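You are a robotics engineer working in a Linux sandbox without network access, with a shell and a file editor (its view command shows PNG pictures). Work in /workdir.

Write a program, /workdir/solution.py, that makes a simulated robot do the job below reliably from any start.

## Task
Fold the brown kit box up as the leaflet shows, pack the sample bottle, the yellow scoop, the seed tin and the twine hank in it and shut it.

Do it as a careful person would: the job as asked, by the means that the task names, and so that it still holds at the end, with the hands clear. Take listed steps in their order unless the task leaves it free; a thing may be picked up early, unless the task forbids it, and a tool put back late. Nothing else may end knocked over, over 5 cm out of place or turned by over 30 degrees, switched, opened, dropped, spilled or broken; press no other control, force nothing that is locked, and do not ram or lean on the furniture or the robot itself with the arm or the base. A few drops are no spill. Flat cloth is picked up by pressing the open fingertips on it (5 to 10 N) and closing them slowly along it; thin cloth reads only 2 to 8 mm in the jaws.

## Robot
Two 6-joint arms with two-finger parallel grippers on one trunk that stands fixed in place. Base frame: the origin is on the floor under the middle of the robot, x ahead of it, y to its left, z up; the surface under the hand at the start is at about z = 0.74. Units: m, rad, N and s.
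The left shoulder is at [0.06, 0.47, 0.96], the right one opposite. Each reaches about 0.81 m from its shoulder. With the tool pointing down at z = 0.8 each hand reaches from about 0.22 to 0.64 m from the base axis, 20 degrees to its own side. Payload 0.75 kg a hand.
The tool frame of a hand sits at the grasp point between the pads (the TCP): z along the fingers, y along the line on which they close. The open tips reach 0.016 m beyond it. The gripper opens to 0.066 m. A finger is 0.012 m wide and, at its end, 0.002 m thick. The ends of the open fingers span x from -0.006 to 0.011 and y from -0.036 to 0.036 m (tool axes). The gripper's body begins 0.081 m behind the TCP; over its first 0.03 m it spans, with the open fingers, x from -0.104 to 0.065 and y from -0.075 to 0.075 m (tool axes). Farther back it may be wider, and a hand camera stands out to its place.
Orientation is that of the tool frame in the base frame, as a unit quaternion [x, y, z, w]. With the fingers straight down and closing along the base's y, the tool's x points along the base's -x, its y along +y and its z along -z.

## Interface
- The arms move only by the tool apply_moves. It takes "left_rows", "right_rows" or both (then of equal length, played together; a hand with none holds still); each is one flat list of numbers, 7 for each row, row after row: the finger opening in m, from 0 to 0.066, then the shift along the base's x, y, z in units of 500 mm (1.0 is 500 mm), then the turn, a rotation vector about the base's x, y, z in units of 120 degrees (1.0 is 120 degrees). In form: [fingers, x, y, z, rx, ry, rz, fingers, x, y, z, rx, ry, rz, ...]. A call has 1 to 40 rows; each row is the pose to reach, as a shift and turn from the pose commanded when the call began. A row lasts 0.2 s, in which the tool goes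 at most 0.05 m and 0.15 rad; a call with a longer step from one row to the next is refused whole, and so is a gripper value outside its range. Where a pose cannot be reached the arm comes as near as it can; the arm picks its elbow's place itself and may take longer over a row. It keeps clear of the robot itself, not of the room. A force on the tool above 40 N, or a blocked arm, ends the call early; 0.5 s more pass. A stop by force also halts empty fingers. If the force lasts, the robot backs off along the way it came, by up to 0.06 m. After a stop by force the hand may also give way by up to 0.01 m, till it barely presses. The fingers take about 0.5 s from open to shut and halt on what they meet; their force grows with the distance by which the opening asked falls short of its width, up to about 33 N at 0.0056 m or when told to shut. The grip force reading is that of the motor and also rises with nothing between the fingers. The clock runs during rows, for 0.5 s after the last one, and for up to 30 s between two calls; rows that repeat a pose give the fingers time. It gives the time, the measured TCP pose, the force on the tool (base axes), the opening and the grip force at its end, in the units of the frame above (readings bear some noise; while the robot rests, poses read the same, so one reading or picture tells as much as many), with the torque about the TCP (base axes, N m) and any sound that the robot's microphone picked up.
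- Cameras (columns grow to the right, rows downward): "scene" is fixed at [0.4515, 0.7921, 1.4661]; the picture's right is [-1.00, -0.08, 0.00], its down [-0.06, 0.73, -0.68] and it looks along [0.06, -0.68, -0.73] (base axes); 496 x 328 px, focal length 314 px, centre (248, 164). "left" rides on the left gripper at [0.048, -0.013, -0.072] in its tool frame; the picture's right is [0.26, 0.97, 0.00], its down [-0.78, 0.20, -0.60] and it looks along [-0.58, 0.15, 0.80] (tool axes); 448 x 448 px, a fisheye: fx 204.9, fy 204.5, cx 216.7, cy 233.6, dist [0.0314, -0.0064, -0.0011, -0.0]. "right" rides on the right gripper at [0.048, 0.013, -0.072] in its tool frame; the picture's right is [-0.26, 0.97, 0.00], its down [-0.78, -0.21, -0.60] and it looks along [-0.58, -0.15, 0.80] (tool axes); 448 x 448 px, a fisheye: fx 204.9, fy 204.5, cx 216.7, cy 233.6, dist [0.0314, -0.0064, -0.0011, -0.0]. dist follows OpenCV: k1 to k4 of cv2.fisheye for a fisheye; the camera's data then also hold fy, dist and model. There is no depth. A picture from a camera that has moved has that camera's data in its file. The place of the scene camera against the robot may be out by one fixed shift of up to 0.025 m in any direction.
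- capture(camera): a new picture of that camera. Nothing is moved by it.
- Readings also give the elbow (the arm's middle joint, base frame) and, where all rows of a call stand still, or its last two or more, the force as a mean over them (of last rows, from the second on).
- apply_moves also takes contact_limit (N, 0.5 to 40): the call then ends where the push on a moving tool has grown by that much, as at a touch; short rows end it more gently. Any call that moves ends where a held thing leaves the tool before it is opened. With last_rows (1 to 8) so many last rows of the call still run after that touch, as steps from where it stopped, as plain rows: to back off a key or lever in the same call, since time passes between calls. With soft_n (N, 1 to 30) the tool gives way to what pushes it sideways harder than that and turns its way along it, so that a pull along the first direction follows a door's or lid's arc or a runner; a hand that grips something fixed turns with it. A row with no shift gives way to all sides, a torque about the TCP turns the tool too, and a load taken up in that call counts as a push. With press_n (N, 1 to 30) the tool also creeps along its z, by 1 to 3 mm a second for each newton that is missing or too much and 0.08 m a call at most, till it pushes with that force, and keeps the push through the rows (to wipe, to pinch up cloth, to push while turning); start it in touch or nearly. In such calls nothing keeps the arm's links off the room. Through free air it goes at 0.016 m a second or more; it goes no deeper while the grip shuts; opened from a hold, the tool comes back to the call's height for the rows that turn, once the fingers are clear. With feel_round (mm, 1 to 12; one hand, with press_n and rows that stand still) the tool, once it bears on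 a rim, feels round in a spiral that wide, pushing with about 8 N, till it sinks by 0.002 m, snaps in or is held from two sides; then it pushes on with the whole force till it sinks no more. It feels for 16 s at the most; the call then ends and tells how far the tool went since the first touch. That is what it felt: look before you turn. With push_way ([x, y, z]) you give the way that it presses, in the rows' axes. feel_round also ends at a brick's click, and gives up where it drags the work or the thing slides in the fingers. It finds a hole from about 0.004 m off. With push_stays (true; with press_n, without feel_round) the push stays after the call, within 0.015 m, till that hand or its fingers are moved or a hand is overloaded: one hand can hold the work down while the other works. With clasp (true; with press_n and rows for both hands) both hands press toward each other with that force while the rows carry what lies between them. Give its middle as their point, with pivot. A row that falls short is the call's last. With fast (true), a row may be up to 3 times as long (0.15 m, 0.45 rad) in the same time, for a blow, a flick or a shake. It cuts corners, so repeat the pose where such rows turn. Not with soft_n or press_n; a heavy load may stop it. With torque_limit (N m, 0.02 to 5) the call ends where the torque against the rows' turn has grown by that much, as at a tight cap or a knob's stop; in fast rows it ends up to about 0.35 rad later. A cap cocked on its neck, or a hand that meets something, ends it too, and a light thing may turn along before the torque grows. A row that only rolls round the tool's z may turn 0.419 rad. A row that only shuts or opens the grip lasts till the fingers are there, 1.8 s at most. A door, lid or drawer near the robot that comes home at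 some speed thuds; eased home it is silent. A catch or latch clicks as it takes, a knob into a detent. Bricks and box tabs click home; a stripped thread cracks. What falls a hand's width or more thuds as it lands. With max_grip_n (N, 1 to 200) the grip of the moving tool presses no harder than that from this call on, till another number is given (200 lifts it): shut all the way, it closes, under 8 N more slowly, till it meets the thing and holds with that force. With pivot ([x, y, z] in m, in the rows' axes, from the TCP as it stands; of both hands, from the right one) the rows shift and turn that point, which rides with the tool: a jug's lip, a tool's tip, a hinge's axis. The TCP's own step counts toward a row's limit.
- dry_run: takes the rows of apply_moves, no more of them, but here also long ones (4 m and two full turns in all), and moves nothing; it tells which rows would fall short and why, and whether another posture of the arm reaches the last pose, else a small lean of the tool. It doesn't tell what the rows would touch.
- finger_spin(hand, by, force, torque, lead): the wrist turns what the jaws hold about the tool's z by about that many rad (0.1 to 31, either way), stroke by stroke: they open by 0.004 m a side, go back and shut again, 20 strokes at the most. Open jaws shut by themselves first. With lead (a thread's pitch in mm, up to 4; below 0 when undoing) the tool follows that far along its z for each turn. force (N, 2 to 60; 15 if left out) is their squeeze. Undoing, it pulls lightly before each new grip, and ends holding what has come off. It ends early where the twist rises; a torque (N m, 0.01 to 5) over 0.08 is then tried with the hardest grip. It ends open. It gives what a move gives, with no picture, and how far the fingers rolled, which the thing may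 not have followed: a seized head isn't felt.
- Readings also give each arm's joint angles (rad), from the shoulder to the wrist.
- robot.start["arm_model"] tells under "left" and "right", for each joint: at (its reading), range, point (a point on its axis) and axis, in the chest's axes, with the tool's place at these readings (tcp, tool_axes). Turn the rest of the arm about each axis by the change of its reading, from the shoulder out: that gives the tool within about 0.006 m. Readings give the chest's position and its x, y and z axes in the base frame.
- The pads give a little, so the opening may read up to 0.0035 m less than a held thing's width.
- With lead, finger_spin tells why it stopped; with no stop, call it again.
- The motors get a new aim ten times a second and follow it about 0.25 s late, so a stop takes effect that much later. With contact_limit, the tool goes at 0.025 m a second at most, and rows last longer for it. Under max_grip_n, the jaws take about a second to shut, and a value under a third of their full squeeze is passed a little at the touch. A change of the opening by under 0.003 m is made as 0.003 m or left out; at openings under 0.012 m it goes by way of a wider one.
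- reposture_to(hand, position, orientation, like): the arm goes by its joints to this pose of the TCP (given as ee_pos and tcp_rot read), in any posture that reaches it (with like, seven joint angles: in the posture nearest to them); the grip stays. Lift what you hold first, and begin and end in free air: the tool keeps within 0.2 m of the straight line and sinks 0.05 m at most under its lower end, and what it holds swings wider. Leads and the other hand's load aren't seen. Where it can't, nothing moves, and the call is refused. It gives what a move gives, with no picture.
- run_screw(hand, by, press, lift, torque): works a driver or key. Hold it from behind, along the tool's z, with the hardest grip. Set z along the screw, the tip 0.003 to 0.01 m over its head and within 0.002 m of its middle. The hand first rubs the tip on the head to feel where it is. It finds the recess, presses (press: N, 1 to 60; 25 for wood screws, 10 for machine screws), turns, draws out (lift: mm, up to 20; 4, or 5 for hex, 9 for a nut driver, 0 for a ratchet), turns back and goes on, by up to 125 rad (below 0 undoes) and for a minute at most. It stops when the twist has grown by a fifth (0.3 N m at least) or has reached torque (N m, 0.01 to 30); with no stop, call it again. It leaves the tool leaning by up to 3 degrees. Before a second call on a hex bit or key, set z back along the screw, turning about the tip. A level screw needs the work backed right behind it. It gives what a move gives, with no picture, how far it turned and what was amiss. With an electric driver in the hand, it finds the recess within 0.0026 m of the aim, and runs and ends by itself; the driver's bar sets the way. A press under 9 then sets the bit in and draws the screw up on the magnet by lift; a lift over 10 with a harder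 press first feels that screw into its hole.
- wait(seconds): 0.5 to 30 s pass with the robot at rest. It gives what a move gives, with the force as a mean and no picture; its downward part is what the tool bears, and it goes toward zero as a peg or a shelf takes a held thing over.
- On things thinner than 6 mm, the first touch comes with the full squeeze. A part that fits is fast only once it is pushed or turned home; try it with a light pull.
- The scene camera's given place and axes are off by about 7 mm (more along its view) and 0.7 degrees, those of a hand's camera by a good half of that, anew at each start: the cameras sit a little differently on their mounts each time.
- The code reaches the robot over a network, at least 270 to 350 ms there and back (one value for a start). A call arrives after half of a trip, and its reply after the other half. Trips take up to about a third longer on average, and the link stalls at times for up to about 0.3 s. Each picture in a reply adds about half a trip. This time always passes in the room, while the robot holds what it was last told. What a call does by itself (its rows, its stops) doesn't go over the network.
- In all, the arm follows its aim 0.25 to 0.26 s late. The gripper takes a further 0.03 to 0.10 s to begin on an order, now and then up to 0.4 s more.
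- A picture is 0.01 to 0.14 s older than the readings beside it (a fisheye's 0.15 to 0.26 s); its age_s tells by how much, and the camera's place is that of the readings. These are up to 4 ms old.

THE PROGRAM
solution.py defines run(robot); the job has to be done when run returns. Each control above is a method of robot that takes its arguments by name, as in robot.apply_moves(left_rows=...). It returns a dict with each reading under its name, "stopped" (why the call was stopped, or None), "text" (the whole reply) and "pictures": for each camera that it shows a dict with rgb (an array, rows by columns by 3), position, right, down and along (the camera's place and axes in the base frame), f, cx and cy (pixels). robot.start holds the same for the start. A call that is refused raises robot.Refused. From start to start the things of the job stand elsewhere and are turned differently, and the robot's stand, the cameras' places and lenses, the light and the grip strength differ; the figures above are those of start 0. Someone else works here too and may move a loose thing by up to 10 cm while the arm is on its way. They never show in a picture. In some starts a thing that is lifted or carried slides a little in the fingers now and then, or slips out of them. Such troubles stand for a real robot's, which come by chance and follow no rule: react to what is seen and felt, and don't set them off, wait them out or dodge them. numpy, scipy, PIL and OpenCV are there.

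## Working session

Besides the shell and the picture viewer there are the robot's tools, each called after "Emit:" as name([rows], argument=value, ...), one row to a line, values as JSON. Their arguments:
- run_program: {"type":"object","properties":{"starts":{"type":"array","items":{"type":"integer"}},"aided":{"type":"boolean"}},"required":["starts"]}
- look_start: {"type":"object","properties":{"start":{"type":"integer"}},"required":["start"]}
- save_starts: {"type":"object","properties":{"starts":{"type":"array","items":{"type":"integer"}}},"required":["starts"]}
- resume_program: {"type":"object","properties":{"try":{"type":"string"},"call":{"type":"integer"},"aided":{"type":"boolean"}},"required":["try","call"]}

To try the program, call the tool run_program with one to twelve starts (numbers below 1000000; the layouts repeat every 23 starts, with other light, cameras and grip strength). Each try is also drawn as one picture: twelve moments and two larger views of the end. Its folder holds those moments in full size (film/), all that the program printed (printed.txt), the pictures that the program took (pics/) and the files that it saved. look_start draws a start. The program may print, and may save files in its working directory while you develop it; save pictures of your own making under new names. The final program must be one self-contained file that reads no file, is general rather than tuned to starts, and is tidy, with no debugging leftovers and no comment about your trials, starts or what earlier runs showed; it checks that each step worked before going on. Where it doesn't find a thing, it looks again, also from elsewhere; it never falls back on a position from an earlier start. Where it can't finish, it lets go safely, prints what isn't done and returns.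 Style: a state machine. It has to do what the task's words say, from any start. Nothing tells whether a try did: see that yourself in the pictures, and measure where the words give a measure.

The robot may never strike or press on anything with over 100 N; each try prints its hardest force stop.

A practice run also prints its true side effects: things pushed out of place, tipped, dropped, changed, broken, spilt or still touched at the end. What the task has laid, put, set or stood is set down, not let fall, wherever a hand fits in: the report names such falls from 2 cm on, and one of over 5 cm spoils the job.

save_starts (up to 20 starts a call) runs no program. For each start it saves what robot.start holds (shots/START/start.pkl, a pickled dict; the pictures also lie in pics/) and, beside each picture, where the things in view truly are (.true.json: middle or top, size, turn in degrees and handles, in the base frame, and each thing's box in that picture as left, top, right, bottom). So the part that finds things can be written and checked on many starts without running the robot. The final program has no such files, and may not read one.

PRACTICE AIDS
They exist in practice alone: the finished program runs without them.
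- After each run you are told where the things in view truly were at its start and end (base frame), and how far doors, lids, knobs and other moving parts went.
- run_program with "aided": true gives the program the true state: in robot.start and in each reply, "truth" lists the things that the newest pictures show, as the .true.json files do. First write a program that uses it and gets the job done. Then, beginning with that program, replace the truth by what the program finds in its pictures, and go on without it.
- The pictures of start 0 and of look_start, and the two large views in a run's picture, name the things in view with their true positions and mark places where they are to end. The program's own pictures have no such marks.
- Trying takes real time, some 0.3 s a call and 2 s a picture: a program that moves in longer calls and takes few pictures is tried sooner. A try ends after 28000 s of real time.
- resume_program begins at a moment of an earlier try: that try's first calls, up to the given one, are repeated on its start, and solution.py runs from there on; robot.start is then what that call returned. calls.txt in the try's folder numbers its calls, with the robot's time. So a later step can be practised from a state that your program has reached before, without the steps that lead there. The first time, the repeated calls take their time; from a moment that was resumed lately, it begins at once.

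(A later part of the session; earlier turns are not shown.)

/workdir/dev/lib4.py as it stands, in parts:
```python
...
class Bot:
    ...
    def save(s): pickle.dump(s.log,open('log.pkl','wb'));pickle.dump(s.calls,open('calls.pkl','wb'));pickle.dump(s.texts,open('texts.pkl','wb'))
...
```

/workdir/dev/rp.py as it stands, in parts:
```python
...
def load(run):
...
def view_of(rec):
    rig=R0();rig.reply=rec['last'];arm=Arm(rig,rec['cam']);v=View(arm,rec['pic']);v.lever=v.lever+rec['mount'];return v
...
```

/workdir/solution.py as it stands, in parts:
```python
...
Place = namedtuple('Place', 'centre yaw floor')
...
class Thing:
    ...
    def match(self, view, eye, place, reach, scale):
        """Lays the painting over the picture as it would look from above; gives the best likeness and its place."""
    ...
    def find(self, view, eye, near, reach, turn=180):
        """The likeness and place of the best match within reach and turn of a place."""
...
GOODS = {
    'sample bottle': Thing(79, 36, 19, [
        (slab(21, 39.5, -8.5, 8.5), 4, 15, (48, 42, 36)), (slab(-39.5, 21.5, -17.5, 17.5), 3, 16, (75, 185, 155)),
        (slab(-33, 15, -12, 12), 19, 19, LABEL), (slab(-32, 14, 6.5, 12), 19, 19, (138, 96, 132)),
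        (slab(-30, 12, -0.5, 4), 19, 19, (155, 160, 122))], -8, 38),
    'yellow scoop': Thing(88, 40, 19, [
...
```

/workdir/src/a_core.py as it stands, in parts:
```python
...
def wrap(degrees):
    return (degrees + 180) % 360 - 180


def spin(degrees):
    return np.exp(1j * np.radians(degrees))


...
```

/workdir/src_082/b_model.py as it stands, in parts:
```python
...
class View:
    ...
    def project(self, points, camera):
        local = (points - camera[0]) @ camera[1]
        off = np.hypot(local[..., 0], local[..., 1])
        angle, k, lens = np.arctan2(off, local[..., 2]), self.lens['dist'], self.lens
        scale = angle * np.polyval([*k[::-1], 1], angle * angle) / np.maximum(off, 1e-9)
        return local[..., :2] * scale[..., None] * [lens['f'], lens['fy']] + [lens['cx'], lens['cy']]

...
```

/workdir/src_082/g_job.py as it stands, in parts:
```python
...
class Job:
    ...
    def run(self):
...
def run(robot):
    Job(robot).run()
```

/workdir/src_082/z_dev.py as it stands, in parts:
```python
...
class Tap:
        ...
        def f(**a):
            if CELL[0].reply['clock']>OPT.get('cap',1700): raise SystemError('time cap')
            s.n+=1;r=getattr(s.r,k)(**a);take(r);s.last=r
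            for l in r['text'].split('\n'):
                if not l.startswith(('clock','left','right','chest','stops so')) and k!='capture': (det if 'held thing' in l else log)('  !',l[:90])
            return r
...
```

```bash
cd /workdir; cat src/f_goods.py
```

```text
# ------------------------------------------------------------------------------------------------ the goods
Place = namedtuple('Place', 'centre yaw floor')
WOOD, GREY, LABEL = (212, 172, 116), (155, 153, 136), (228, 226, 188)
GROUNDS = WOOD, (145, 112, 72), (90, 70, 48), GREY  # the board, card in light and in shade, and the table


def slab(x0, x1, y0, y1):
    return np.array([x0 + 1j * y0, x1 + 1j * y0, x1 + 1j * y1, x0 + 1j * y1])


def oval(x, y, rx, ry):
    return np.array([x + rx * cos(a) + 1j * (y + ry * sin(a)) for a in range(0, 360, 15)])


def tones(rgb):
    """Warmth, greenness and lightness, such that a colour cast only adds to them."""
    logs = np.log(np.asarray(rgb, np.float32) / 150 + 1 / 6)
    return logs @ np.float32([[1, -1.1, 0.36], [0, 2.2, 0.36], [-1, -1.1, 0.36]])


def outlines(image, scale):
    """The slopes of the tones along rows and columns, such that all crisp edges count alike and soft shadows little."""
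    slopes = np.array(np.gradient(cv2.GaussianBlur(image * np.float32([1, 0.7, 0.7]), (0, 0), 2 * scale), axis=(0, 1)))
    return slopes / np.sqrt((slopes ** 2).sum((0, 3), keepdims=True) + (0.03 / scale) ** 2)


class Thing:
    """How a thing looks, as coloured prisms (outline, from and to what height, colour), and the means to find it."""

    def __init__(self, length, width, height, parts, grip=0, column=0, sure=0.57):
        self.length, self.width, self.height, self.parts = length, width, height, parts
        self.grip, self.column = grip, column  # where along it the jaws take it, and where along the box it goes
        self.sure = sure  # the likeness that nothing else has to it

    def painted(self, ground, slope, scale):
        """Its top view; what lies below its top is shifted as by a camera that looks along the slope."""
        half = np.round((np.array([self.length, self.width]) * 0.58 + 4) * scale).astype(int)
        picture = np.full((6 * half[1] + 3, 6 * half[0] + 3, 3), ground, np.uint8)
        for outline, low, high, colour in self.parts:
            for z, shade in [(z, 0.8) for z in np.arange(low, high, 3)] + [(high, 1)]:
                points = (outline + slope * (z - self.height)) * scale * 3 + complex(*(3 * half + 1))
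                cv2.fillConvexPoly(picture, np.int32(np.c_[points.real, points.imag] * 16),
                                   [c * shade for c in colour], shift=4)
        return picture

    def match(self, view, eye, place, reach, scale):
        """Lays the painting over the picture as it would look from above; gives the best likeness and its place."""
        z, turn = place.floor + self.height, spin(place.yaw)
        slope = (place.centre - complex(*eye[0][:2])) / turn / max(eye[0][2] - z, 40) * (reach < 60)
        paintings = [self.painted(ground, slope, scale) for ground in (GROUNDS if self.height else [GREY])]
        shape, rim = np.uint8((paintings[-1] != GREY).any(2)), np.ones((round(self.length * scale / 2.4) | 1,) * 2)
        weight = np.float32(cv2.dilate(shape, rim) - cv2.erode(shape, rim) * (self.height == 0))[1::3, 1::3]
        (h, w), room, weight = weight.shape, int(reach * scale), weight / weight.sum()
        x, y = (np.arange(-(n // 2) - room, n // 2 + room + 1) / scale for n in (w, h))
        flat = place.centre + turn * (x + 1j * y[:, None])
        pixels = view.project(np.dstack([flat.real, flat.imag, np.full(flat.shape, z)]), eye).astype(np.float32)
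        plan = cv2.remap(view.without_fingers, pixels[..., 0], pixels[..., 1], cv2.INTER_LINEAR, borderValue=BLANK)
        unseen, plan = np.float32((plan == BLANK).all(2)), cv2.GaussianBlur(tones(plan), (0, 0), 0.8)
        unseen, mean, square = (cv2.filter2D(image, -1, weight)[h // 2:-(h // 2), w // 2:-(w // 2)]
                                for image in (unseen, plan, plan ** 2))
        spread, weight, edges, likeness = (square - mean ** 2).sum(2), weight[..., None], outlines(plan, scale), -1
        for painting in paintings:
            painting = cv2.GaussianBlur(tones(painting), (0, 0), 3)[1::3, 1::3]
            tone, own = (painting * weight).sum((0, 1)), outlines(painting, scale)
            painting, cast = painting - tone, (mean - tone) ** 2 @ [0.2, 0.4, 0]
            in_colour = 2 * cv2.matchTemplate(plan, painting * weight, cv2.TM_CCORR) / (spread + (painting ** 2 * weight).sum() + cast)
            in_outline = sum(cv2.matchTemplate(*pair, cv2.TM_CCORR) for pair in zip(edges, own)) / (own ** 2).sum()
            likeness = np.maximum(likeness, (in_colour + in_outline) / 2 if self.height else in_colour)
        likeness *= (1.12 - 1.5 * unseen * (self.height > 0)).clip(0, 1)
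        i, j = np.unravel_index(likeness.argmax(), likeness.shape)
        return likeness[i, j], place._replace(centre=flat[i + h // 2, j + w // 2])

    def find(self, view, eye, near, reach, turn=180):
        """The likeness and place of the best match within reach and turn of a place."""
        scale, found = 34 / self.length, []
        rough = sorted((self.match(view, eye, near._replace(yaw=near.yaw + t), reach, scale)
                        for t in np.arange(-turn, turn + 1, 12)), key=lambda match: -match[0])
        starts = [rough[0][1]] + [place for _, place in rough if abs(place.centre - rough[0][1].centre) > 25
                                  or abs(wrap(place.yaw - rough[0][1].yaw)) > 30][:2]
        for place in starts:
            for step in (8, 4, 2, 1):
                likeness, place = max((self.match(view, eye, place._replace(yaw=place.yaw + t), self.length / 9, scale * 3)
                                       for t in (-step, 0, step)), key=lambda match: match[0])
            found.append((likeness, place))
        return max(found, key=lambda match: match[0])


BOARD = Thing(250, 190, 0, [(slab(-125, 125, -95, 95), 0, 0, WOOD), (slab(-125, 125, 87, 95), 0, 0, (190, 138, 86))])
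GOODS = {
    'sample bottle': Thing(79, 36, 19, [
        (slab(21, 39.5, -8.5, 8.5), 4, 15, (48, 42, 36)), (slab(-39.5, 21.5, -17.5, 17.5), 3, 16, (75, 185, 155)),
        (slab(-33, 15, -12, 12), 19, 19, LABEL), (slab(-32, 14, 6.5, 12), 19, 19, (138, 96, 132)),
        (slab(-30, 12, -0.5, 4), 19, 19, (155, 160, 122))], -8, 38),
    'yellow scoop': Thing(88, 40, 19, [
        (oval(-24, 0, 16, 16), 0, 10, (210, 170, 40)), (oval(-24, 0, 20, 20), 16, 19, (232, 200, 72)),
        (slab(-6, 44, -6, 6), 17, 19, (228, 196, 70)), (oval(-24, 0, 17, 17), 19, 19, (165, 122, 12)),
        (oval(-24, 0, 10, 10), 8, 8, (175, 140, 58))], -24, 35),
    'seed tin': Thing(60, 44, 18, [
        (slab(-29.5, 29.5, -21.5, 21.5), 0, 18, (85, 130, 58)), (slab(-26, 26, -18, 18), 18, 18, LABEL),
        (oval(-14.5, 1.5, 8.5, 11), 18, 18, (115, 160, 80)), (slab(-3, 23, -3, 3), 18, 18, (138, 152, 104)),
        (slab(2, 18, 6, 12), 18, 18, (155, 168, 120))], 0, -50),
    'twine hank': Thing(62, 35, 18, [
        (slab(-30, 30, -14, 14), 9, 9, (222, 204, 174)), (slab(-21, 21, -16, 16), 9, 14, (165, 124, 68))], 0, -50, 0.67)}


def find_board(cell):
    for arm, centre in ((cell.left, 430), (cell.right, 450 - 200j), (cell.right, 500 - 50j), (cell.right, 400 - 320j)):
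        cell.overlook(arm, centre)
        view = cell.view(arm)
        likeness, place = BOARD.find(view, cell.box.eye(view, cell.box.x), Place(450 - 160j, 0, TABLE + 10), 250)
        if arm is cell.right:
            cell.park(arm)
        if likeness > 0.5:
            return place
    raise Trouble('the goods board is not to be found')


class Grasp(namedtuple('Grasp', 'lean facing skew')):
    """Jaws across a good: the hand leans along it for reach, and may stand askew where it only moves it nearer."""

    def aim(self, good, place, up=0, grip=None, rows=1):
        R = about_z(math.radians(place.yaw + self.facing + self.skew)) @ about_y(math.radians(self.lean)) @ DOWNWARD
        at = place.centre + spin(place.yaw) * good.grip
        return aim_at(np.array([at.real, at.imag, place.floor + 10 + up]), R, TIPS - 6 * UP, grip, rows)

    def strain(self, arm, good, place):
        """How awkward this grasp is for an arm; endless where it is out of reach."""
        path = [self.aim(good, place, 70), self.aim(good, place)]
        if arm.margin(path) < 0.07:
            return math.inf
        return abs(self.lean) + 1.5 * abs(self.skew) + 8 * abs(arm.joints_for(path[1])[5]) + 1.5 * abs(self.lean > 15)


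STRAIGHT = [Grasp(lean, facing, 0) for lean in range(-25, 26, 5) for facing in (0, 180)]
ASKEW = [Grasp(lean, facing, skew) for lean in range(-45, 31, 5) for facing in (0, 180) for skew in range(-30, 31, 10)]


class Packer:
    """The left hand puts the goods in the box. What it cannot take squarely is first set down where it can."""
    CARRY = 60  # how high above the table a good is carried

    def __init__(self, cell):
        self.cell, self.box = cell, cell.box
        self.places, self.packed = {}, {}  # loose goods in the base frame, and packed ones in the box's
        self.held, self.last_seen, self.repicks, self.vain_searches = None, {}, Counter(), 0

    def in_box(self, points):
        return (points - self.box.centre) / spin(self.box.yaw)

    def floor_at(self, centre):
        local = self.in_box(centre)
        if abs(local.real) < 100 and abs(local.imag) < 66:
            return TABLE + THICK
        return TABLE + 10 * (self.cell.off_board(centre) < 0)

    def from_box(self, local):
        return local._replace(centre=self.box.centre + spin(self.box.yaw) * local.centre, yaw=self.box.yaw + local.yaw)

    def stowed(self, name, local):
        """Whether a good lies in the box, out of the way of the others and of the lid's flaps, or is best left there."""
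        good = GOODS[name]
        corners = local.centre + spin(local.yaw) * np.concatenate([part[0] for part in good.parts])
        clear = abs(corners.real).max() < 95 and -56 < corners.imag.min() and corners.imag.max() < 68
        tidy = abs(local.centre.real - good.column) < 16 and abs(local.centre.imag - 5) > 12 and abs(wrap(2 * local.yaw)) < 40
        last = len(self.packed) == len(GOODS) - 1
        return local.floor == TABLE + THICK and (clear and (tidy or last) or self.repicks[name] > 1)

    def forget(self, name):
        self.places.pop(name, None)
        self.packed.pop(name, None)

    def spot(self, view, name, near, reach, turn=180):
        """Notes where a good shows in a picture, and tells whether it does."""
        good, eye = GOODS[name], self.box.eye(view, self.box.x)
        likeness, place = good.find(view, eye, near, reach, turn)
        if self.floor_at(place.centre) != place.floor:
            likeness, place = good.find(view, eye, place._replace(floor=self.floor_at(place.centre)), 20, 12)
        self.forget(name)
        if likeness < (max(0.54, good.sure - 0.04 * self.vain_searches) if turn == 180 else good.sure - 0.09):
            return False
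        self.last_seen[name] = place.centre
        local = place._replace(centre=self.in_box(place.centre), yaw=place.yaw - self.box.yaw)
        if self.stowed(name, local):
            self.packed[name] = local
        else:
            self.places[name] = place
        return True

    def missing(self):
        return [name for name in GOODS if name not in self.places and name not in self.packed]

    def search(self):
        """Looks from above, from one place after another, for the goods whose place is not known."""
        cell, board, box = self.cell, self.cell.board.centre, self.box.centre
        were = [self.last_seen[name] for name in self.missing() if name in self.last_seen]
        for centre in (*were, board, board + 40 + 70j, box, 430 + 30j, board - 40 - 70j, box + 90j, 340, 560 + 100j):
            if not self.missing():
                return
            arm = cell.left if centre.imag > -20 else cell.right
            cell.take_over(arm)
            cell.overlook(arm, centre)
            view = cell.view(arm)
            for name in self.missing():
                self.spot(view, name, Place(centre, 0, self.floor_at(centre)), 190)
        if self.missing():
            self.vain_searches += 1
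            raise Trouble('a good is not to be found')

    def slots(self, name):
        """Where a good goes, either way round. Each column is filled from the back, so that the fingers push
        nothing against the front wall, where the flap has to go."""
        good = GOODS[name]
        taken = any(local.centre.real * good.column > 0 and local.centre.imag > 5 for local in self.packed.values())
        centre = complex(good.column, good.width / 2 - 40 if taken else 51 - good.width / 2)
        return [self.from_box(Place(centre, flip, TABLE + THICK)) for flip in (0, 180)]

    def straight_grasp(self, name, place):
        """The left hand's best grasp for taking a good from a place into its slot, and its strain."""
        left, good = self.cell.left, GOODS[name]
        strains = [grasp.strain(left, good, place) for grasp in STRAIGHT]
        return min(((strain + min(grasp.strain(left, good, slot) for slot in self.slots(name)) / 2, grasp)
                    for strain, grasp in zip(strains, STRAIGHT) if strain < math.inf), default=(math.inf, None))

    def plan(self, name):
        """The strain, the arm and the grasp for a good's next move, and whether that ends in the box."""
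        cell, place = self.cell, self.places[name]
        strain, grasp = self.straight_grasp(name, place)
        if grasp and strain < math.inf:
            return strain - 100 * (strain < 60), cell.left, grasp, True
        return min(((grasp.strain(arm, GOODS[name], place) + 30, arm, grasp, False)
                    for arm in (cell.right, cell.left) for grasp in ASKEW), key=lambda plan: plan[0])

    def relay_place(self, name, arm, grasp):
        """A free place, wholly on the board or off it, that suits both this grasp and the left hand's next one."""
        cell, good = self.cell, GOODS[name]
        x, y, yaws = (a.ravel() for a in np.meshgrid(np.arange(345, 540, 15), np.arange(-120, 130, 15), np.arange(0, 360, 20)))
        centres = x + 1j * y
        corners = centres[:, None] + spin(yaws)[:, None] * slab(-good.length / 2, good.length / 2, -32, 32)
        off, local = cell.off_board(corners), self.in_box(corners)
        free = ((off.min(1) > 12) | (off.max(1) < -10)) & (np.maximum(abs(local.real) - 135, -100 - local.imag).min(1) > 0)
        for other, place in self.places.items():
            local = (np.c_[corners, centres] - place.centre) / spin(place.yaw)
            free &= (other == name) | (np.maximum(abs(local.real) - GOODS[other].length / 2, abs(local.imag) - 22).min(1) > 12)
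        far = np.maximum(abs(centres - complex(*cell.left.shoulder[:2])), abs(centres - complex(*arm.shoulder[:2])) - 2 * abs(grasp.lean))
        best = math.inf, None
        for k in np.flatnonzero(free)[np.argsort(far[free], kind='stable')][:400]:
            place = Place(centres[k], yaws[k], self.floor_at(centres[k]))
            strain = grasp.strain(arm, good, place) + abs(wrap(yaws[k] - self.places[name].yaw)) / 12 + far[k] / 10
            if strain < best[0]:
                best = min(best, (strain + self.straight_grasp(name, place)[0], place), key=lambda choice: choice[0])
        return best[1]

    def next_good(self):
        """The good that is easiest to move, of those that have somewhere to go."""
        plans = {name: self.plan(name) for name in self.places}
        for name in sorted(plans, key=lambda name: plans[name][0]):
            _, arm, grasp, final = plans[name]
            if final or self.relay_place(name, arm, grasp):
                return name
        self.places.clear()
        raise Trouble('no good can be moved')

    def holds(self, arm, name):
        if not -9 < arm.gap - GOODS[name].width < 10:
            self.held = None
            self.forget(name)
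            raise Trouble(f'the {name} is not in the jaws')

    def hover(self, name):
        """Brings a hand over a good and looks whether it still lies there."""
        for _ in range(4):
            strain, arm, grasp, final = self.plan(name)
            if strain == math.inf:
                break
            self.cell.take_over(arm)
            near = self.places.pop(name)
            arm.travel(grasp.aim(GOODS[name], near, 65, OPEN), self.cell.clear_height(arm))
            view = self.cell.view(arm)
            if not (self.spot(view, name, near, 35, 12) or self.spot(view, name, near, 130)) or name in self.packed:
                break
            place = self.places[name]
            if abs(place.centre - near.centre) < 16 and abs(wrap(place.yaw - near.yaw)) < 15 and \
                    grasp.strain(arm, GOODS[name], place) < math.inf:
                return arm, grasp, final
        self.forget(name)
        raise Trouble(f'the {name} is not where a hand can take it')

    def pick(self, name, arm, grasp):
        good, place = GOODS[name], self.places[name]
        inside = place.floor == TABLE + THICK
        self.repicks[name] += inside
        opening = good.width + (9 if inside else 22 + abs(grasp.skew))
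        arm.go(grasp.aim(good, place, 45, opening), grasp.aim(good, place, 12), grasp.aim(good, place, rows=3), HOLD, speed=16)
        arm.go(Aim(grip=0), HOLD, grip_n=10)
        self.holds(arm, name)
        arm.go(grasp.aim(good, place, TABLE + self.CARRY - place.floor), speed=15)
        self.holds(arm, name)

    def slid(self, name, arm, grasp, place):
        """How far along the jaws a held good lies from where it should, with the hand over this place."""
        good, view = GOODS[name], self.cell.view(arm)
        shift = arm.pose()[0] - grasp.aim(good, place).p
        held = Place(place.centre + complex(*shift[:2]), place.yaw, place.floor + shift[2])
        likeness, seen = good.find(view, self.box.eye(view, self.box.x), held, 16, 0)
        along = ((seen.centre - held.centre) / spin(place.yaw)).real
        return along if likeness > good.sure and abs(along) > 7 else 0

    def put(self, name, arm, grasp, place):
        """Sets the held good down; the place is asked for anew once the hand is over it."""
        good = GOODS[name]
        arm.travel(grasp.aim(good, place(), TABLE + self.CARRY - place().floor, 0), 0)
        self.holds(arm, name)
        if place().floor == TABLE + THICK:
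            self.cell.look(arm)
        along = self.slid(name, arm, grasp, place())
        aimed = place()._replace(centre=place().centre - spin(place().yaw) * along)
        arm.go(grasp.aim(good, aimed, 50), grasp.aim(good, aimed, 24), speed=14)
        arm.go(grasp.aim(good, aimed, 6, rows=3), grasp.aim(good, aimed, -2.5, rows=3), HOLD)
        self.holds(arm, name)
        self.places[name], self.last_seen[name], self.held = place(), place().centre, None
        arm.go(grasp.aim(good, aimed, -1.5, arm.gap + 6), HOLD, grip_n=FULL_GRIP)
        arm.go(grasp.aim(good, aimed, 22, rows=3), grasp.aim(good, aimed, 75), speed=18)
        arm.go(Aim(grip=OPEN), HOLD)

    def take_to(self, name, arm, grasp, place):
        """Moves a good; if that fails while it is held, it is set down where it came from."""
        source, self.held = self.places[name], name
        self.pick(name, arm, grasp)
        try:
            self.put(name, arm, grasp, place)
        except Trouble:
            if self.held:
                self.put(name, arm, grasp, lambda: source)
            raise

    def all_in(self):
        """A last look at all the goods together."""
        left = self.cell.left
        left.travel(left.aim._replace(p=self.box.world((0, 0, 110)), grip=OPEN), 0)
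        self.cell.look(left)
        view = self.cell.view(left)
        for name, local in list(self.packed.items()):
            self.spot(view, name, self.from_box(local), 30, 12)
        return len(self.packed) == len(GOODS)

    def move_one(self):
        name = self.next_good()
        arm, grasp, final = self.hover(name)
        if final:
            flip = np.argmin([grasp.strain(arm, GOODS[name], slot) for slot in self.slots(name)])
            self.take_to(name, arm, grasp, lambda: self.slots(name)[flip])
            self.cell.look(arm)
            self.spot(self.cell.view(arm), name, self.places[name], 30, 12)
        elif relay := self.relay_place(name, arm, grasp):
            self.take_to(name, arm, grasp, lambda: relay)
```

```bash
cd /workdir; awk -F'[ :]' '$1>=395 && $1<=450' runs/083_start89/calls.txt | cut -c1-200 | head -70; ls runs/083_start89/pics | grep png | tail -75 | tr '\n' ' '
```

```text
395 882.1 s apply_moves
396 883.7 s apply_moves
397 886.5 s apply_moves
398 886.8 s capture
399 888.9 s apply_moves
400 891.4 s apply_moves
401 892.9 s apply_moves
402 894.9 s apply_moves
403 897.0 s apply_moves
404 900.0 s apply_moves
405 902.4 s reposture_to
406 906.6 s apply_moves
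407 907.0 s capture
408 909.7 s apply_moves
409 910.0 s capture
410 913.6 s apply_moves
411 916.9 s apply_moves
412 918.5 s apply_moves
413 922.6 s apply_moves
414 922.9 s capture
415 923.5 s capture
416 925.5 s apply_moves
417 928.5 s apply_moves
418 930.0 s apply_moves
419 932.0 s apply_moves
420 933.7 s apply_moves
421 934.0 s capture
422 934.6 s capture
423 938.5 s apply_moves
424 940.0 s reposture_to
425 945.8 s apply_moves
426 946.1 s capture
427 949.8 s apply_moves
428 952.8 s apply_moves
429 954.5 s apply_moves
430 956.9 s apply_moves
431 957.2 s capture
432 959.3 s apply_moves
433 961.7 s apply_moves
434 963.1 s apply_moves
435 965.2 s apply_moves
436 967.2 s apply_moves
437 970.3 s apply_moves
438 972.6 s reposture_to
439 976.0 s apply_moves
440 976.3 s capture
441 979.9 s apply_moves
442 982.9 s apply_moves
443 984.5 s apply_moves
444 987.3 s apply_moves
445 987.6 s capture
446 988.2 s capture
447 990.4 s apply_moves
448 992.8 s apply_moves
449 994.2 s apply_moves
450 996.2 s apply_moves
253_left.png 255_left.png 261_left.png 267_left.png 270_left.png 272_left.png 275_left.png 286_left.png 288_left.png 296_left.png 298_left.png 301_left.png 303_left.png 306_left.png 317_left.png 319_left.png 327_left.png 329_left.png 332_left.png 337_right.png 341_left.png 344_left.png 354_left.png 356_left.png 362_left.png 364_left.png 368_left.png 374_right.png 376_right.png 378_right.png 384_right.png 393_left.png 398_left.png 399_left.png 406_left.png 407_left.png 411_right.png 416_right.png 426_left.png 431_left.png 432_left.png 438_left.png 439_left.png 443_right.png 445_right.png 451_right.png 460_left.png 462_left.png 468_left.png 469_left.png 475_left.png 476_left.png 480_right.png 485_right.png 495_left.png 500_left.png 501_left.png 507_left.png 508_left.png 510_left.png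 511_left.png 516_right.png 519_left.png 525_right.png 527_right.png 530_left.png 532_right.png 534_right.png 536_right.png 538_right.png 540_right.png 542_right.png 545_right.png 552_right.png 553_left.png 
```

```bash
cd /workdir; python - <<'E'
from PIL import Image, ImageDraw
n=['460_left','462_left','468_left','475_left','500_left','507_left','511_left','516_right','519_left']
W=Image.new('RGB',(448*3,448*3))
for i,k in enumerate(n):
    im=Image.open(f'runs/083_start89/pics/{k}.png').convert('RGB'); ImageDraw.Draw(im).text((5,5),k,fill=(255,0,0))
    W.paste(im,(448*(i%3),448*(i//3)))
W.save('/tmp/m.png')
E
```

```text
(no output)
```

View /tmp/m.png

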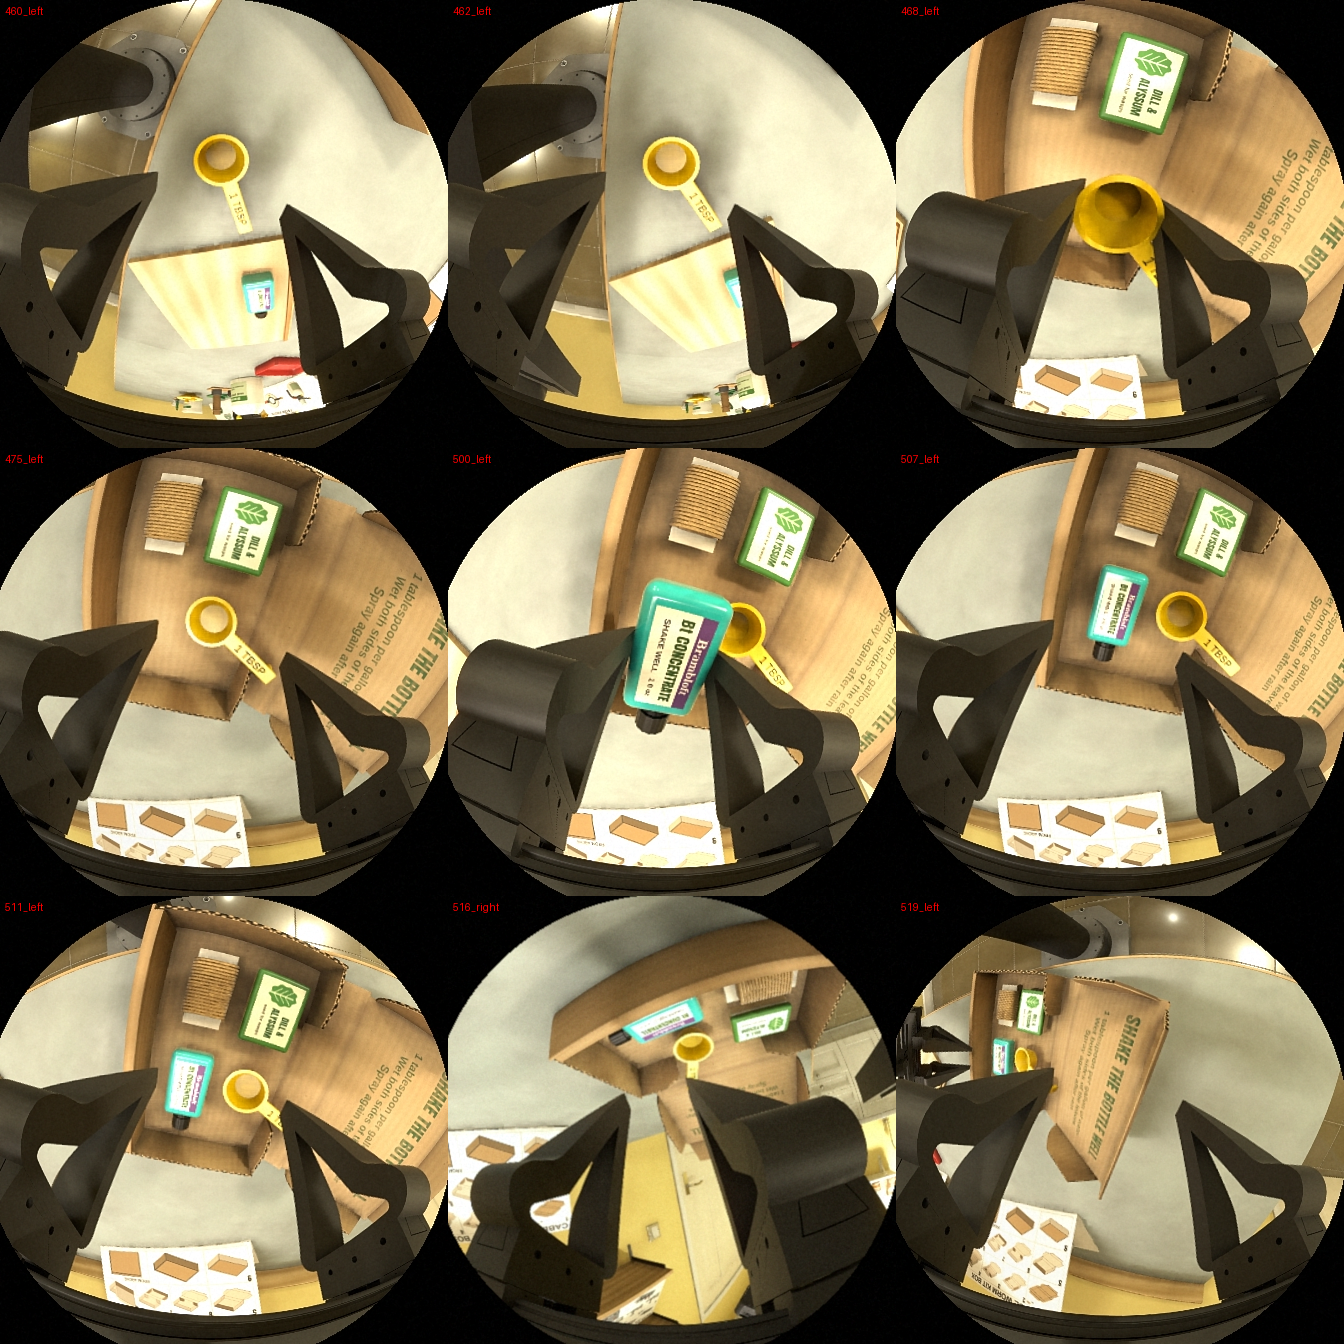

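```bash
cd /workdir; cat dev/rp.py; cat dev/t_mv.py; cat src/z_dev.py | head -150; grep -n -i "spot\|slid" runs/083_start89/det.txt | cut -c1-200 | tail -40
```

```text
# replay helpers for logs of the src/ program
import pickle,glob,sys,os,numpy as np
G={'__name__':'rp'}
for f in sorted(glob.glob('/workdir/src/[a-g]_*.py')): exec(compile(open(f).read(),f,'exec'),G)
globals().update({k:v for k,v in G.items() if not k.startswith('__')})
np.set_printoptions(precision=1,suppress=True,linewidth=200)
TR={'front':'front wall','top':'wall top','inner':'inner wall','back':'back wall','lid':'lid','flap':'lid flap',**{n:n.replace('wing','lid wing') for n in PANELS if ' ' in n}}
def short(k): return ''.join(w[0] for w in k.split()) if ' ' in k else {'front':'F','top':'T','inner':'I','back':'B','lid':'L'}.get(k,k)
class R0: pass
def load(run):
    L=pickle.load(open(f'/workdir/runs/{run}/log.pkl','rb'));T={};last=None
    for rec in L:
        if rec['pic']['rgb'].ndim<3: rec['pic']['rgb']=np.ascontiguousarray(cv2.imdecode(rec['pic']['rgb'],1)[...,::-1])
        now={t['name'].replace('brown kit box ',''):t for t in rec['truth'] or []};T.update(now);rec['T']=dict(T);rec['fresh']=set(now)
        b=now.get('brown kit box');rec['box']=None
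        if b: rec['box']=(b['centre'][0]*1000,b['centre'][1]*1000,b['yaw'],b.get('tilt',0))
        elif 'inside top' in now:
            t=now['inside top'];y=np.radians(t['yaw']);rec['box']=(t['centre'][0]*1000+1.5*np.sin(y),t['centre'][1]*1000-1.5*np.cos(y),t['yaw'],t.get('tilt',0))
        rec['box']=last=rec['box'] or last
        rec['ang']={k:T[w]['now'] for k,w in TR.items() if w in T}
    return L
def view_of(rec):
    rig=R0();rig.reply=rec['last'];arm=Arm(rig,rec['cam']);v=View(arm,rec['pic']);v.lever=v.lever+rec['mount'];return v
def true_x(rec,x):
    x=x.copy();x[:2]=rec['box'][:2];x[2:5]=TABLE,0,0;x[5]+=wrap(rec['box'][2]-x[5])
    for k,a in rec['ang'].items(): x[6+NUMBER[k]]=a
    return x
def draw(v,box,x,scale=2,colour=(0,255,0),im=None):
    if im is None: im=cv2.resize(v.rgb[...,::-1],None,fx=scale,fy=scale,interpolation=cv2.INTER_CUBIC)
    rows,px,n,kind=box.edges(v,x)
    for p,k in zip(px,kind): cv2.circle(im,tuple(np.int32((p+0.5)*scale)),1,colour,-1)
    return im
from rp import *
import sys
for run in sys.argv[1:]:
    L=pickle.load(open(f'/workdir/runs/{run}/log.pkl','rb'));last={};out=[];B=None
    for i,rec in enumerate(L):
        T={t['name']:t for t in rec['truth']}
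        b=T.get('brown kit box') or T.get('brown kit box inside top');B=b or B
        for n in GOODS:
            if n in T and B:
                c=complex(*T[n]['centre'][:2])*1000;z=T[n]['centre'][2]*1000
                d=(c-complex(*B['centre'][:2])*1000)/spin(B['yaw']);inb=abs(d.real)<100 and abs(d.imag)<66
                if inb and not b: continue
                if n in last and z<765 and last[n][1]<765 and inb==last[n][3] and (abs(d-last[n][2])>4 if inb else abs(c-last[n][0])>5):
                    out.append(f"{last[n][4]}-{i}{rec['tag']} {n[-4:]} "+(f"in {last[n][2]:.0f}>{d:.0f}" if inb else f"{c-last[n][0]:.0f}"))
                last[n]=(c,z,d,inb,i)
    print(run,'; '.join(out))


# ---- dev shim
import pickle,sys,time,traceback
np.set_printoptions(precision=1,suppress=True,linewidth=200)
_O=open('out.txt','w');_D=open('det.txt','w');LOG=[];TRUE={};SAID={};OPT={}
def det(*a,**k): print(*a,file=_D,flush=True,**k)
def log(*a): det(*a);print(*a,file=_O,flush=True)
TR={'front':'front wall','top':'wall top','inner':'inner wall','back':'back wall','lid':'lid','flap':'lid flap',**{n:n.replace('wing','lid wing') for n in PANELS if ' ' in n}}
def short(k): return ''.join(w[0] for w in k.split()) if ' ' in k else {'front':'F','top':'T','inner':'I','back':'B','lid':'L'}.get(k,k)
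def take(r):
    names=[t['name'] for t in r.get('truth') or []]
    for t in r.get('truth') or []: TRUE[t['name'].replace('brown kit box ','')]=t
    if 'brown kit box' not in names and 'brown kit box inside top' in names:
        t=TRUE['inside top'];y=np.radians(t['yaw']);TRUE['brown kit box']=dict(centre=[t['centre'][0]+0.0015*np.sin(y),t['centre'][1]-0.0015*np.cos(y),0],yaw=t['yaw'],tilt=t.get('tilt',0))
class Tap:
    def __init__(s,r): s.r=r;s.n=0;s.start=r.start;s.Refused=r.Refused;take(r.start)
    def __getattr__(s,k):
        def f(**a):
            if CELL[0].reply['clock']>OPT.get('cap',1700): raise SystemError('time cap')
            s.n+=1;r=getattr(s.r,k)(**a);take(r);s.last=r
            for l in r['text'].split('\n'):
                if not l.startswith(('clock','left','right','chest','stops so')) and k!='capture': (det if 'held thing' in l else log)('  !',l[:90])
            return r
        return f
def who(): return next(f.name for f in traceback.extract_stack()[::-1] if f.name not in('who','go','move','_move','look','glance','_observe','observe','travel','approach','_w'))
_view=Cell.view
def _v(s,arm):
    v=_view(s,arm);v.rec=dict(cam=arm.name,pic=v.lens,last={k:x for k,x in s.reply.items() if k not in('pictures','truth','text')},truth=s.robot.last.get('truth'),tag=who(),mount=s.mounts[arm],n=s.robot.n);LOG.append(v.rec);return v
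Cell.view=_v
_obs=Box.observe
def truth(): return {k:TRUE[w]['now'] for k,w in TR.items() if w in TRUE}
def _observe(s,views,search,rocking=False):
    rec=views[0].rec;rec.update(tag=who(),x0=s.x.copy(),P0=s.P.copy(),doubts=dict(s.doubts),search=search,rocking=rocking,count=len(views),seen={a.name:p for a,p in s.seen_from.items()});t0=time.process_time();msg=''
    try: _obs(s,views,search,rocking)
    except Lost: msg='LOST';raise
    finally:
        rec['x']=s.x.copy();now=truth();b=TRUE.get('brown kit box');e=''
        if b:
            d=s.centre-complex(*b['centre'][:2])*1000;e=f"d{d.real:.0f},{d.imag:.0f},{wrap(s.yaw-b['yaw']):.0f} t{b['tilt']}"
        else: now={k:s[k] for k in TR}
        ch=[f'{short(k)}={a:.0f}'+(f'({s[k]-a:+.0f})' if abs(s[k]-a)>3.5 else '') for k,a in now.items() if abs(a-SAID.get(k,0))>2.5 or abs(s[k]-a)>6];SAID.update(now)
        det(f" #{len(LOG)-1} {rec['tag']} {msg} {s.centre.real:.0f},{s.centre.imag:.0f},{wrap(s.yaw):.0f} {e}",*ch,f'{time.process_time()-t0:.1f}s')
Box.observe=_observe
_mv=Rig.move
def _move(s,paths,**k):
    try: _mv(s,paths,**k)
    finally:
        for a in paths:
            if who() in OPT.get('quiet',()): continue
            tips=[s.box.local(p) for p in a.fingertips()];e=a.pose()[0]-a.aim.p
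            det(f"   c{s.robot.n} {who()} {a.name[0]}",*[f'{t[0]:.0f},{t[1]:.0f},{t[2]:.{int(t[2]<5)}f}' for t in tips],f"e{np.linalg.norm(e):.0f} F{np.linalg.norm(a.reading('contact_force')):.0f}/{a.reading('contact_force')[2]:.0f} g{a.gap:.1f}/{a.aim.grip:.0f}/{a.squeeze:.0f}",*([f'{short(k)}={x:.0f}' for k,x in truth().items() if k in('back','lid','flap')]+[OPT['lid']()] if OPT.get('lid') else []),OPT.get('more',str)())
Rig.move=_move
def wrapped(owner,name):
    f=getattr(owner,name) if owner else globals()[name]
    def _w(*a,**k):
        c=CELL[0];t0=c.reply['clock'];n0=c.robot.n;before=dict(SAID);msg=''
        try: return f(*a,**k)
        except Trouble as t: msg=f'TROUBLE {t}'[:60];raise
        finally:
            what=getattr(a[0],'name','') or ' '.join(x for x in a[1:] if isinstance(x,str))
            if name in('fold_up','press_flat'): r=a[0].cut.origin-c.left.shoulder;what+=f' psi{abs(wrap(bearing(r)-bearing(a[0].cut.out))):.0f} r{np.hypot(*r[:2]):.0f}'
            if name in('squeeze','tuck','press','land','back_up'): before={k:x for k,x in before.items() if k not in('back','lid','flap')}
            if name=='put': msg+=inbox() if c.box.centre is not None and job_in_box(a) else ''
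            if name=='squeeze': what+=f' {a[1]:.0f},{a[2]:.0f} p{a[0].push:.1f}'
            if name=='put': what+=' '+a[2].name[0]+str(tuple(a[3])).replace(' ','')
            if c.robot.n>n0 or msg: (det if name in('squeeze','hold_down','search') and not msg else log)(f"{name} {what} c{n0} t{t0:.0f}+{c.reply['clock']-t0:.0f}",*[f'{short(k)}={x:.0f}'+(f'({c.box[k]-x:+.0f})' if abs(c.box[k]-x)>3.5 else '') for k,x in SAID.items() if abs(x-before.get(k,0))>2.5],msg)
    setattr(owner,name,_w) if owner else globals().__setitem__(name,_w)
for o,n in ((Pinch,'fold_up'),(Pinch,'press_flat'),(Pinch,'curl'),(None,'turn_ear'),(RollOver,'roll'),(None,'press_ridge'),(Cell,'carry'),(Cell,'drag'),(Cell,'hold_down'),(Cell,'survey'),(Packer,'put'),(Packer,'search'),(None,'raise_back'),(Shutting,'push_over'),(Shutting,'land'),(Shutting,'back_up'),(Shutting,'squeeze'),(Shutting,'tuck'),(Shutting,'press')): wrapped(o,n)
_rec=Job.recover
def _recover(s,t): log('RECOVER',str(t)[:50]);return _rec(s,t)
Job.recover=_recover
CELL=[]
def good_err(name,place):
    t=TRUE.get(name)
    if not t: return ''
    d=(place.centre-complex(*t['centre'][:2])*1000);return f"d{d.real:.0f},{d.imag:.0f},{wrap(place.yaw-t['yaw']):.0f} z{t['centre'][2]*1000:.0f} t{t.get('tilt')}"
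_find=Thing.find
def _w(s,view,eye,near,reach,turn=180):
    l,p=_find(s,view,eye,near,reach,turn);name=next((n for n,g in GOODS.items() if g is s),'goods board')
    view.rec.setdefault('finds',[]).append((name,eye,tuple(near),reach,turn,l,tuple(p)));det(f" #{len(LOG)-1} {who()} {name[-6:]} {l:.2f} {p.centre.real:.0f},{p.centre.imag:.0f},{p.yaw:.0f},{p.floor:.0f} r{reach}",good_err(name,p));return l,p
Thing.find=_w
def inbox():
    b=TRUE.get('brown kit box');out=[]
    for n in GOODS:
        if n in TRUE and b:
            t=TRUE[n];d=(complex(*t['centre'][:2])-complex(*b['centre'][:2]))*1000/spin(b['yaw']);out.append(f"{n[-4:]}:{d.real:.0f},{d.imag:.0f},{t['centre'][2]*1000-740:.0f},{wrap(2*(t['yaw']-b['yaw']))/2:.0f}")
    return ' '.join(out)
def job_in_box(a): return a[1] in a[0].places and a[0].places[a[1]].floor==TABLE+THICK
def setup(job): pass
def run(robot):
    job=Job(Tap(robot));CELL.append(job.cell)
    try: setup(job);job.run()
    except SystemError as e: log('ABORT',e)
    except Exception: log(traceback.format_exc()[-700:])
    log('end',f"t{job.cell.reply['clock']:.0f}",*[f'{short(k)}={x:.0f}' for k,x in SAID.items() if abs(x)>3],inbox())
    for r in LOG: r['pic']=dict(r['pic'],rgb=cv2.imencode('.jpg',r['pic']['rgb'][...,::-1],[1,95,cv2.IMWRITE_JPEG_SAMPLING_FACTOR,cv2.IMWRITE_JPEG_SAMPLING_FACTOR_444])[1])
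    pickle.dump(LOG,open('log.pkl','wb'))
340: #79 spot bottle 0.41 452,-119,-54,750 r190 d5,2,0 z759 t0
341: #79 spot  scoop 0.62 511,-208,-64,750 r190 d1,-1,-10 z759 t0
342: #79 spot ed tin 0.77 378,-162,-54,750 r190 d5,2,0 z759 t0
343: #79 spot e hank 0.93 443,-252,127,750 r190 d5,1,-179 z759 t0
345: #80 spot bottle 0.81 452,-119,-53,750 r190 d5,2,1 z759 t0
348: #81 spot ed tin 0.77 378,-162,-54,750 r35 d5,2,0 z759 t0
353: #82 slid ed tin 0.50 344,1,299,802 r16 d3,4,-1 z812 t0
362: #83 spot ed tin 0.83 344,2,300,740 r35 d3,3,0 z749 t0
368: #85 slid ed tin 0.60 345,253,-16,799 r16 d4,3,0 z811 t0
376: #87 spot ed tin 0.78 343,255,-17,743 r30 d2,1,-1 z752 t0
379: #88 spot e hank 0.88 444,-251,127,750 r35 d6,3,-179 z759 t0
384: #89 slid e hank 0.63 345,-4,121,802 r16 d3,-2,-178 z813 t0
393: #90 spot e hank 0.94 344,-0,119,740 r35 d4,1,-180 z749 t0
399: #92 slid e hank 0.62 330,209,165,800 r16 d4,1,-179 z809 t1
407: #94 spot e hank 0.63 327,209,164,743 r30 d2,2,-180 z752 t0
410: #95 spot  scoop 0.72 501,-209,-87,750 r35 d-8,-2,-33 z759 t0
412: #96 spot  scoop 0.70 502,-209,-85,750 r35 d-7,-2,-31 z759 t0
417: #97 slid  scoop 0.60 339,-12,265,802 r16 d-15,-2,-47 z813 t0
426: #98 spot  scoop 0.69 335,-16,264,740 r35 d-17,-5,-50 z749 t0
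428: #99 spot  scoop 0.67 334,-16,259,740 r35 d-18,-5,-55 z749 t0
434: #101 slid  scoop 0.47 432,240,-3,799 r16 d9,-11,-34 z810 t1
442: #103 spot  scoop 0.58 437,228,-15,743 r30 d9,-22,-62 z760 t12
445: #104 spot bottle 0.79 450,-119,-53,750 r35 d4,2,1 z759 t0
450: #105 slid bottle 0.65 344,0,300,804 r16 d2,3,1 z815 t0
459: #106 spot bottle 0.84 344,-1,299,740 r35 d3,2,0 z749 t0
465: #108 slid bottle 0.64 416,184,-15,799 r16 d5,3,1 z811 t0
473: #110 spot bottle 0.82 417,183,-16,743 r30 d3,2,0 z752 t0
476: #112 spot ed tin 0.83 344,258,-16,743 r30 d2,2,-0 z752 t0
477: #112 spot e hank 0.87 326,208,164,743 r30 d1,2,-180 z752 t0
478: #112 spot  scoop 0.57 437,230,-20,743 r30 d12,-25,-72 z762 t16
479: #112 spot bottle 0.84 417,183,-15,743 r30 d3,2,1 z752 t0
```

```bash
cd /workdir; cat > dev/t_sc.py <<'E'
from rp import *
import sys
from multiprocessing import Pool
def one(run):
    out=[]
    L=load(run)
    for i,rec in enumerate(L):
        for name,eye,near,reach,turn,l,p in rec.get('finds',[]):
            if name!='yellow scoop' or name not in rec['fresh']: continue
            t=rec['T'][name];p=Place(*p)
            out.append((run[-7:],i,rec['tag'],reach,turn,l,wrap(p.yaw-t['yaw']),abs(p.centre-complex(*t['centre'][:2])*1000)))
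    return out
if __name__=='__main__':
    runs=[os.path.basename(d) for d in sorted(glob.glob('/workdir/runs/08[23]_*')+glob.glob('/workdir/runs/079_*'))]
    R=sum(Pool(4).map(one,runs),[])
    S=[r for r in R if r[4]>0]
    print(len(S),np.percentile([abs(r[6]) for r in S],[50,75,90,95]),np.percentile([r[5]*100 for r in S],[5,25,50,75]))
    for r in S:
        if abs(r[6])>6: print(*[f'{x:.2f}' if isinstance(x,(float,np.floating)) else x for x in r])
E
cd dev; nproc; python t_sc.py
```

```text
2
160 [ 1.   1.3  8.  11. ] [60.  77.8 84.5 87.9]
start62 79 _v 190 180 0.64 -8.00 4.44
start63 81 _v 190 180 0.62 -7.00 18.27
start66 76 _v 190 180 0.60 -10.00 1.54
start66 92 _v 35 12 0.72 -10.00 1.22
start68 82 _v 190 180 0.73 -7.00 5.43
start69 75 _v 190 180 0.64 -8.00 8.07
start78 76 _v 190 180 0.56 -9.00 11.64
start78 77 _v 190 180 0.49 -10.00 11.95
start78 78 _v 190 180 0.28 172.00 369.69
start78 78 _v 20 12 0.28 172.00 368.44
start78 80 _v 190 180 0.60 -9.00 11.34
start78 100 _v 35 12 0.66 -9.00 9.55
start83 78 _v 190 180 0.63 -7.00 2.12
start89 79 _v 190 180 0.62 -10.00 1.44
start89 95 _v 35 12 0.72 -33.00 8.39
start89 96 _v 35 12 0.70 -31.00 7.53
start89 98 _v 35 12 0.69 -50.00 17.36
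start89 99 _v 35 12 0.67 -55.00 18.82
start89 103 _v 30 12 0.58 -62.40 23.33
start89 112 _v 30 12 0.57 -71.57 27.74
```

```bash
cd /workdir/dev; cat > t_sc2.py <<'E'
from rp import *
L=load('083_start89');g=GOODS['yellow scoop']
for i in (79,95,96,98,99,103):
    rec=L[i];v=view_of(rec)
    name,eye,near,reach,turn,l,p=[f for f in rec['finds'] if f[0]=='yellow scoop'][0]
    t=rec['T'][name];near=Place(*near);c=complex(*t['centre'][:2])*1000
    print(i,'near err',round(wrap(near.yaw-t['yaw'])))
    for sc in (1,3):
        print('  ',sc,*[f"{d}:{g.match(v,eye,Place(c,t['yaw']+d,near.floor),40,34/88*sc)[0]:.2f}" for d in (-90,-60,-45,-30,-24,-18,-12,-8,-4,0,4,8,12,18,24,30,45,90,180)])
    l,p=g.find(v,eye,near,45,180);print('   full',l,wrap(p.yaw-t['yaw']))
E
python t_sc2.py
```

```text
79 near err 54
   1 -90:0.59 -60:0.55 -45:0.56 -30:0.57 -24:0.56 -18:0.59 -12:0.64 -8:0.66 -4:0.63 0:0.59 4:0.56 8:0.54 12:0.54 18:0.53 24:0.55 30:0.58 45:0.58 90:0.57 180:0.35
   3 -90:0.57 -60:0.54 -45:0.54 -30:0.54 -24:0.54 -18:0.58 -12:0.62 -8:0.62 -4:0.59 0:0.55 4:0.53 8:0.54 12:0.54 18:0.51 24:0.54 30:0.57 45:0.55 90:0.56 180:0.34
   full 0.57370651949907 -104.0
95 near err -10
   1 -90:0.70 -60:0.67 -45:0.68 -30:0.71 -24:0.69 -18:0.67 -12:0.67 -8:0.67 -4:0.62 0:0.60 4:0.62 8:0.66 12:0.70 18:0.69 24:0.67 30:0.67 45:0.68 90:0.66 180:0.28
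   3 -90:0.70 -60:0.69 -45:0.69 -30:0.72 -24:0.69 -18:0.67 -12:0.69 -8:0.69 -4:0.65 0:0.60 4:0.62 8:0.69 12:0.72 18:0.70 24:0.68 30:0.69 45:0.68 90:0.67 180:0.25
   full 0.7203683286639155 -33.0
96 near err -33
   1 -90:0.68 -60:0.70 -45:0.64 -30:0.67 -24:0.67 -18:0.67 -12:0.70 -8:0.70 -4:0.67 0:0.65 4:0.65 8:0.67 12:0.70 18:0.68 24:0.67 30:0.69 45:0.68 90:0.66 180:0.28
   3 -90:0.70 -60:0.72 -45:0.66 -30:0.70 -24:0.68 -18:0.67 -12:0.71 -8:0.72 -4:0.69 0:0.66 4:0.66 8:0.71 12:0.73 18:0.70 24:0.68 30:0.71 45:0.69 90:0.67 180:0.26
   full 0.7248814220203474 -116.0
98 near err -34
   1 -90:0.62 -60:0.70 -45:0.67 -30:0.66 -24:0.65 -18:0.64 -12:0.65 -8:0.70 -4:0.75 0:0.78 4:0.78 8:0.77 12:0.72 18:0.66 24:0.65 30:0.66 45:0.68 90:0.69 180:0.40
   3 -90:0.62 -60:0.68 -45:0.68 -30:0.67 -24:0.66 -18:0.65 -12:0.65 -8:0.69 -4:0.75 0:0.80 4:0.79 8:0.75 12:0.70 18:0.66 24:0.66 30:0.66 45:0.67 90:0.69 180:0.37
   full 0.7956676092032294 1.0
99 near err -50
   1 -90:0.68 -60:0.66 -45:0.66 -30:0.65 -24:0.63 -18:0.62 -12:0.64 -8:0.69 -4:0.76 0:0.79 4:0.80 8:0.75 12:0.70 18:0.65 24:0.65 30:0.63 45:0.66 90:0.66 180:0.39
   3 -90:0.68 -60:0.67 -45:0.66 -30:0.66 -24:0.65 -18:0.64 -12:0.64 -8:0.69 -4:0.76 0:0.81 4:0.80 8:0.74 12:0.68 18:0.66 24:0.65 30:0.65 45:0.66 90:0.68 180:0.37
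   full 0.8181076097542004 1.0
103 near err -63
   1 -90:0.62 -60:0.60 -45:0.55 -30:0.55 -24:0.57 -18:0.58 -12:0.63 -8:0.66 -4:0.67 0:0.68 4:0.63 8:0.62 12:0.59 18:0.58 24:0.59 30:0.60 45:0.60 90:0.58 180:0.46
   3 -90:0.60 -60:0.59 -45:0.56 -30:0.55 -24:0.56 -18:0.56 -12:0.60 -8:0.62 -4:0.65 0:0.64 4:0.62 8:0.59 12:0.57 18:0.57 24:0.57 30:0.58 45:0.58 90:0.57 180:0.43
   full 0.6610038359309383 173.60100937527693
```

```bash
cd /workdir/dev; cat > t_sc3.py <<'E'
from rp import *
g=GOODS['yellow scoop'];tiles=[]
for run,ii in (('083_start89',(79,95,96,98,103)),('079_start66',(76,92)),('082_start78',(80,100)),('083_start83',(78,)),('079_start62',(79,)),('079_start63',(81,))):
  L=load(run)
  for i in ii:
    rec=L[i];v=view_of(rec)
    name,eye,near,reach,turn,l,p=[f for f in rec['finds'] if f[0]=='yellow scoop'][0]
    t=rec['T'][name];c=complex(*t['centre'][:2])*1000;near=Place(*near)
    x=np.arange(-70,70,1/2.5);y=np.arange(-50,50,1/2.5)
    flat=c+spin(t['yaw'])*(x+1j*y[:,None])
    px=v.project(np.dstack([flat.real,flat.imag,np.full(flat.shape,near.floor+19)]),eye).astype(np.float32)
    im=cv2.remap(v.rgb,px[...,0],px[...,1],cv2.INTER_LINEAR)
    print(run,i,'handle',im[120:130,240:260].reshape(-1,3).mean(0),'ground',im[60:80,240:260].reshape(-1,3).mean(0))
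    tiles.append(im)
cv2.imwrite('/tmp/m.png',np.vstack([np.hstack(tiles[k:k+4]) for k in (0,4,8)])[...,::-1])
E
python t_sc3.py
```

```text
083_start89 79 handle [217.9 203.2 144.8] ground [236.7 240.6 198.1]
083_start89 95 handle [235.8 220.  165.4] ground [245.3 227.5 163.5]
083_start89 96 handle [222.1 206.7 147.2] ground [236.9 228.6 171. ]
083_start89 98 handle [248.8 245.1 173.7] ground [241.5 234.3 198.3]
083_start89 103 handle [235.1 223.5 133.9] ground [117.6  84.9  49.2]
079_start66 76 handle [242.9 226.7 159.5] ground [253.8 245.8 194.4]
079_start66 92 handle [246.3 234.2 185.3] ground [253.5 222.3 159.1]
082_start78 80 handle [222.6 184.4 120.4] ground [227.9 187.  125.4]
082_start78 100 handle [237.5 210.5 148.4] ground [252.2 221.4 157.3]
083_start83 78 handle [249.5 243.2 150.2] ground [254.7 254.5 206.6]
079_start62 79 handle [252.4 250.3 162.8] ground [254.2 254.4 205.4]
079_start63 81 handle [253.4 247.3 172.2] ground [224.  171.5  79.9]
```

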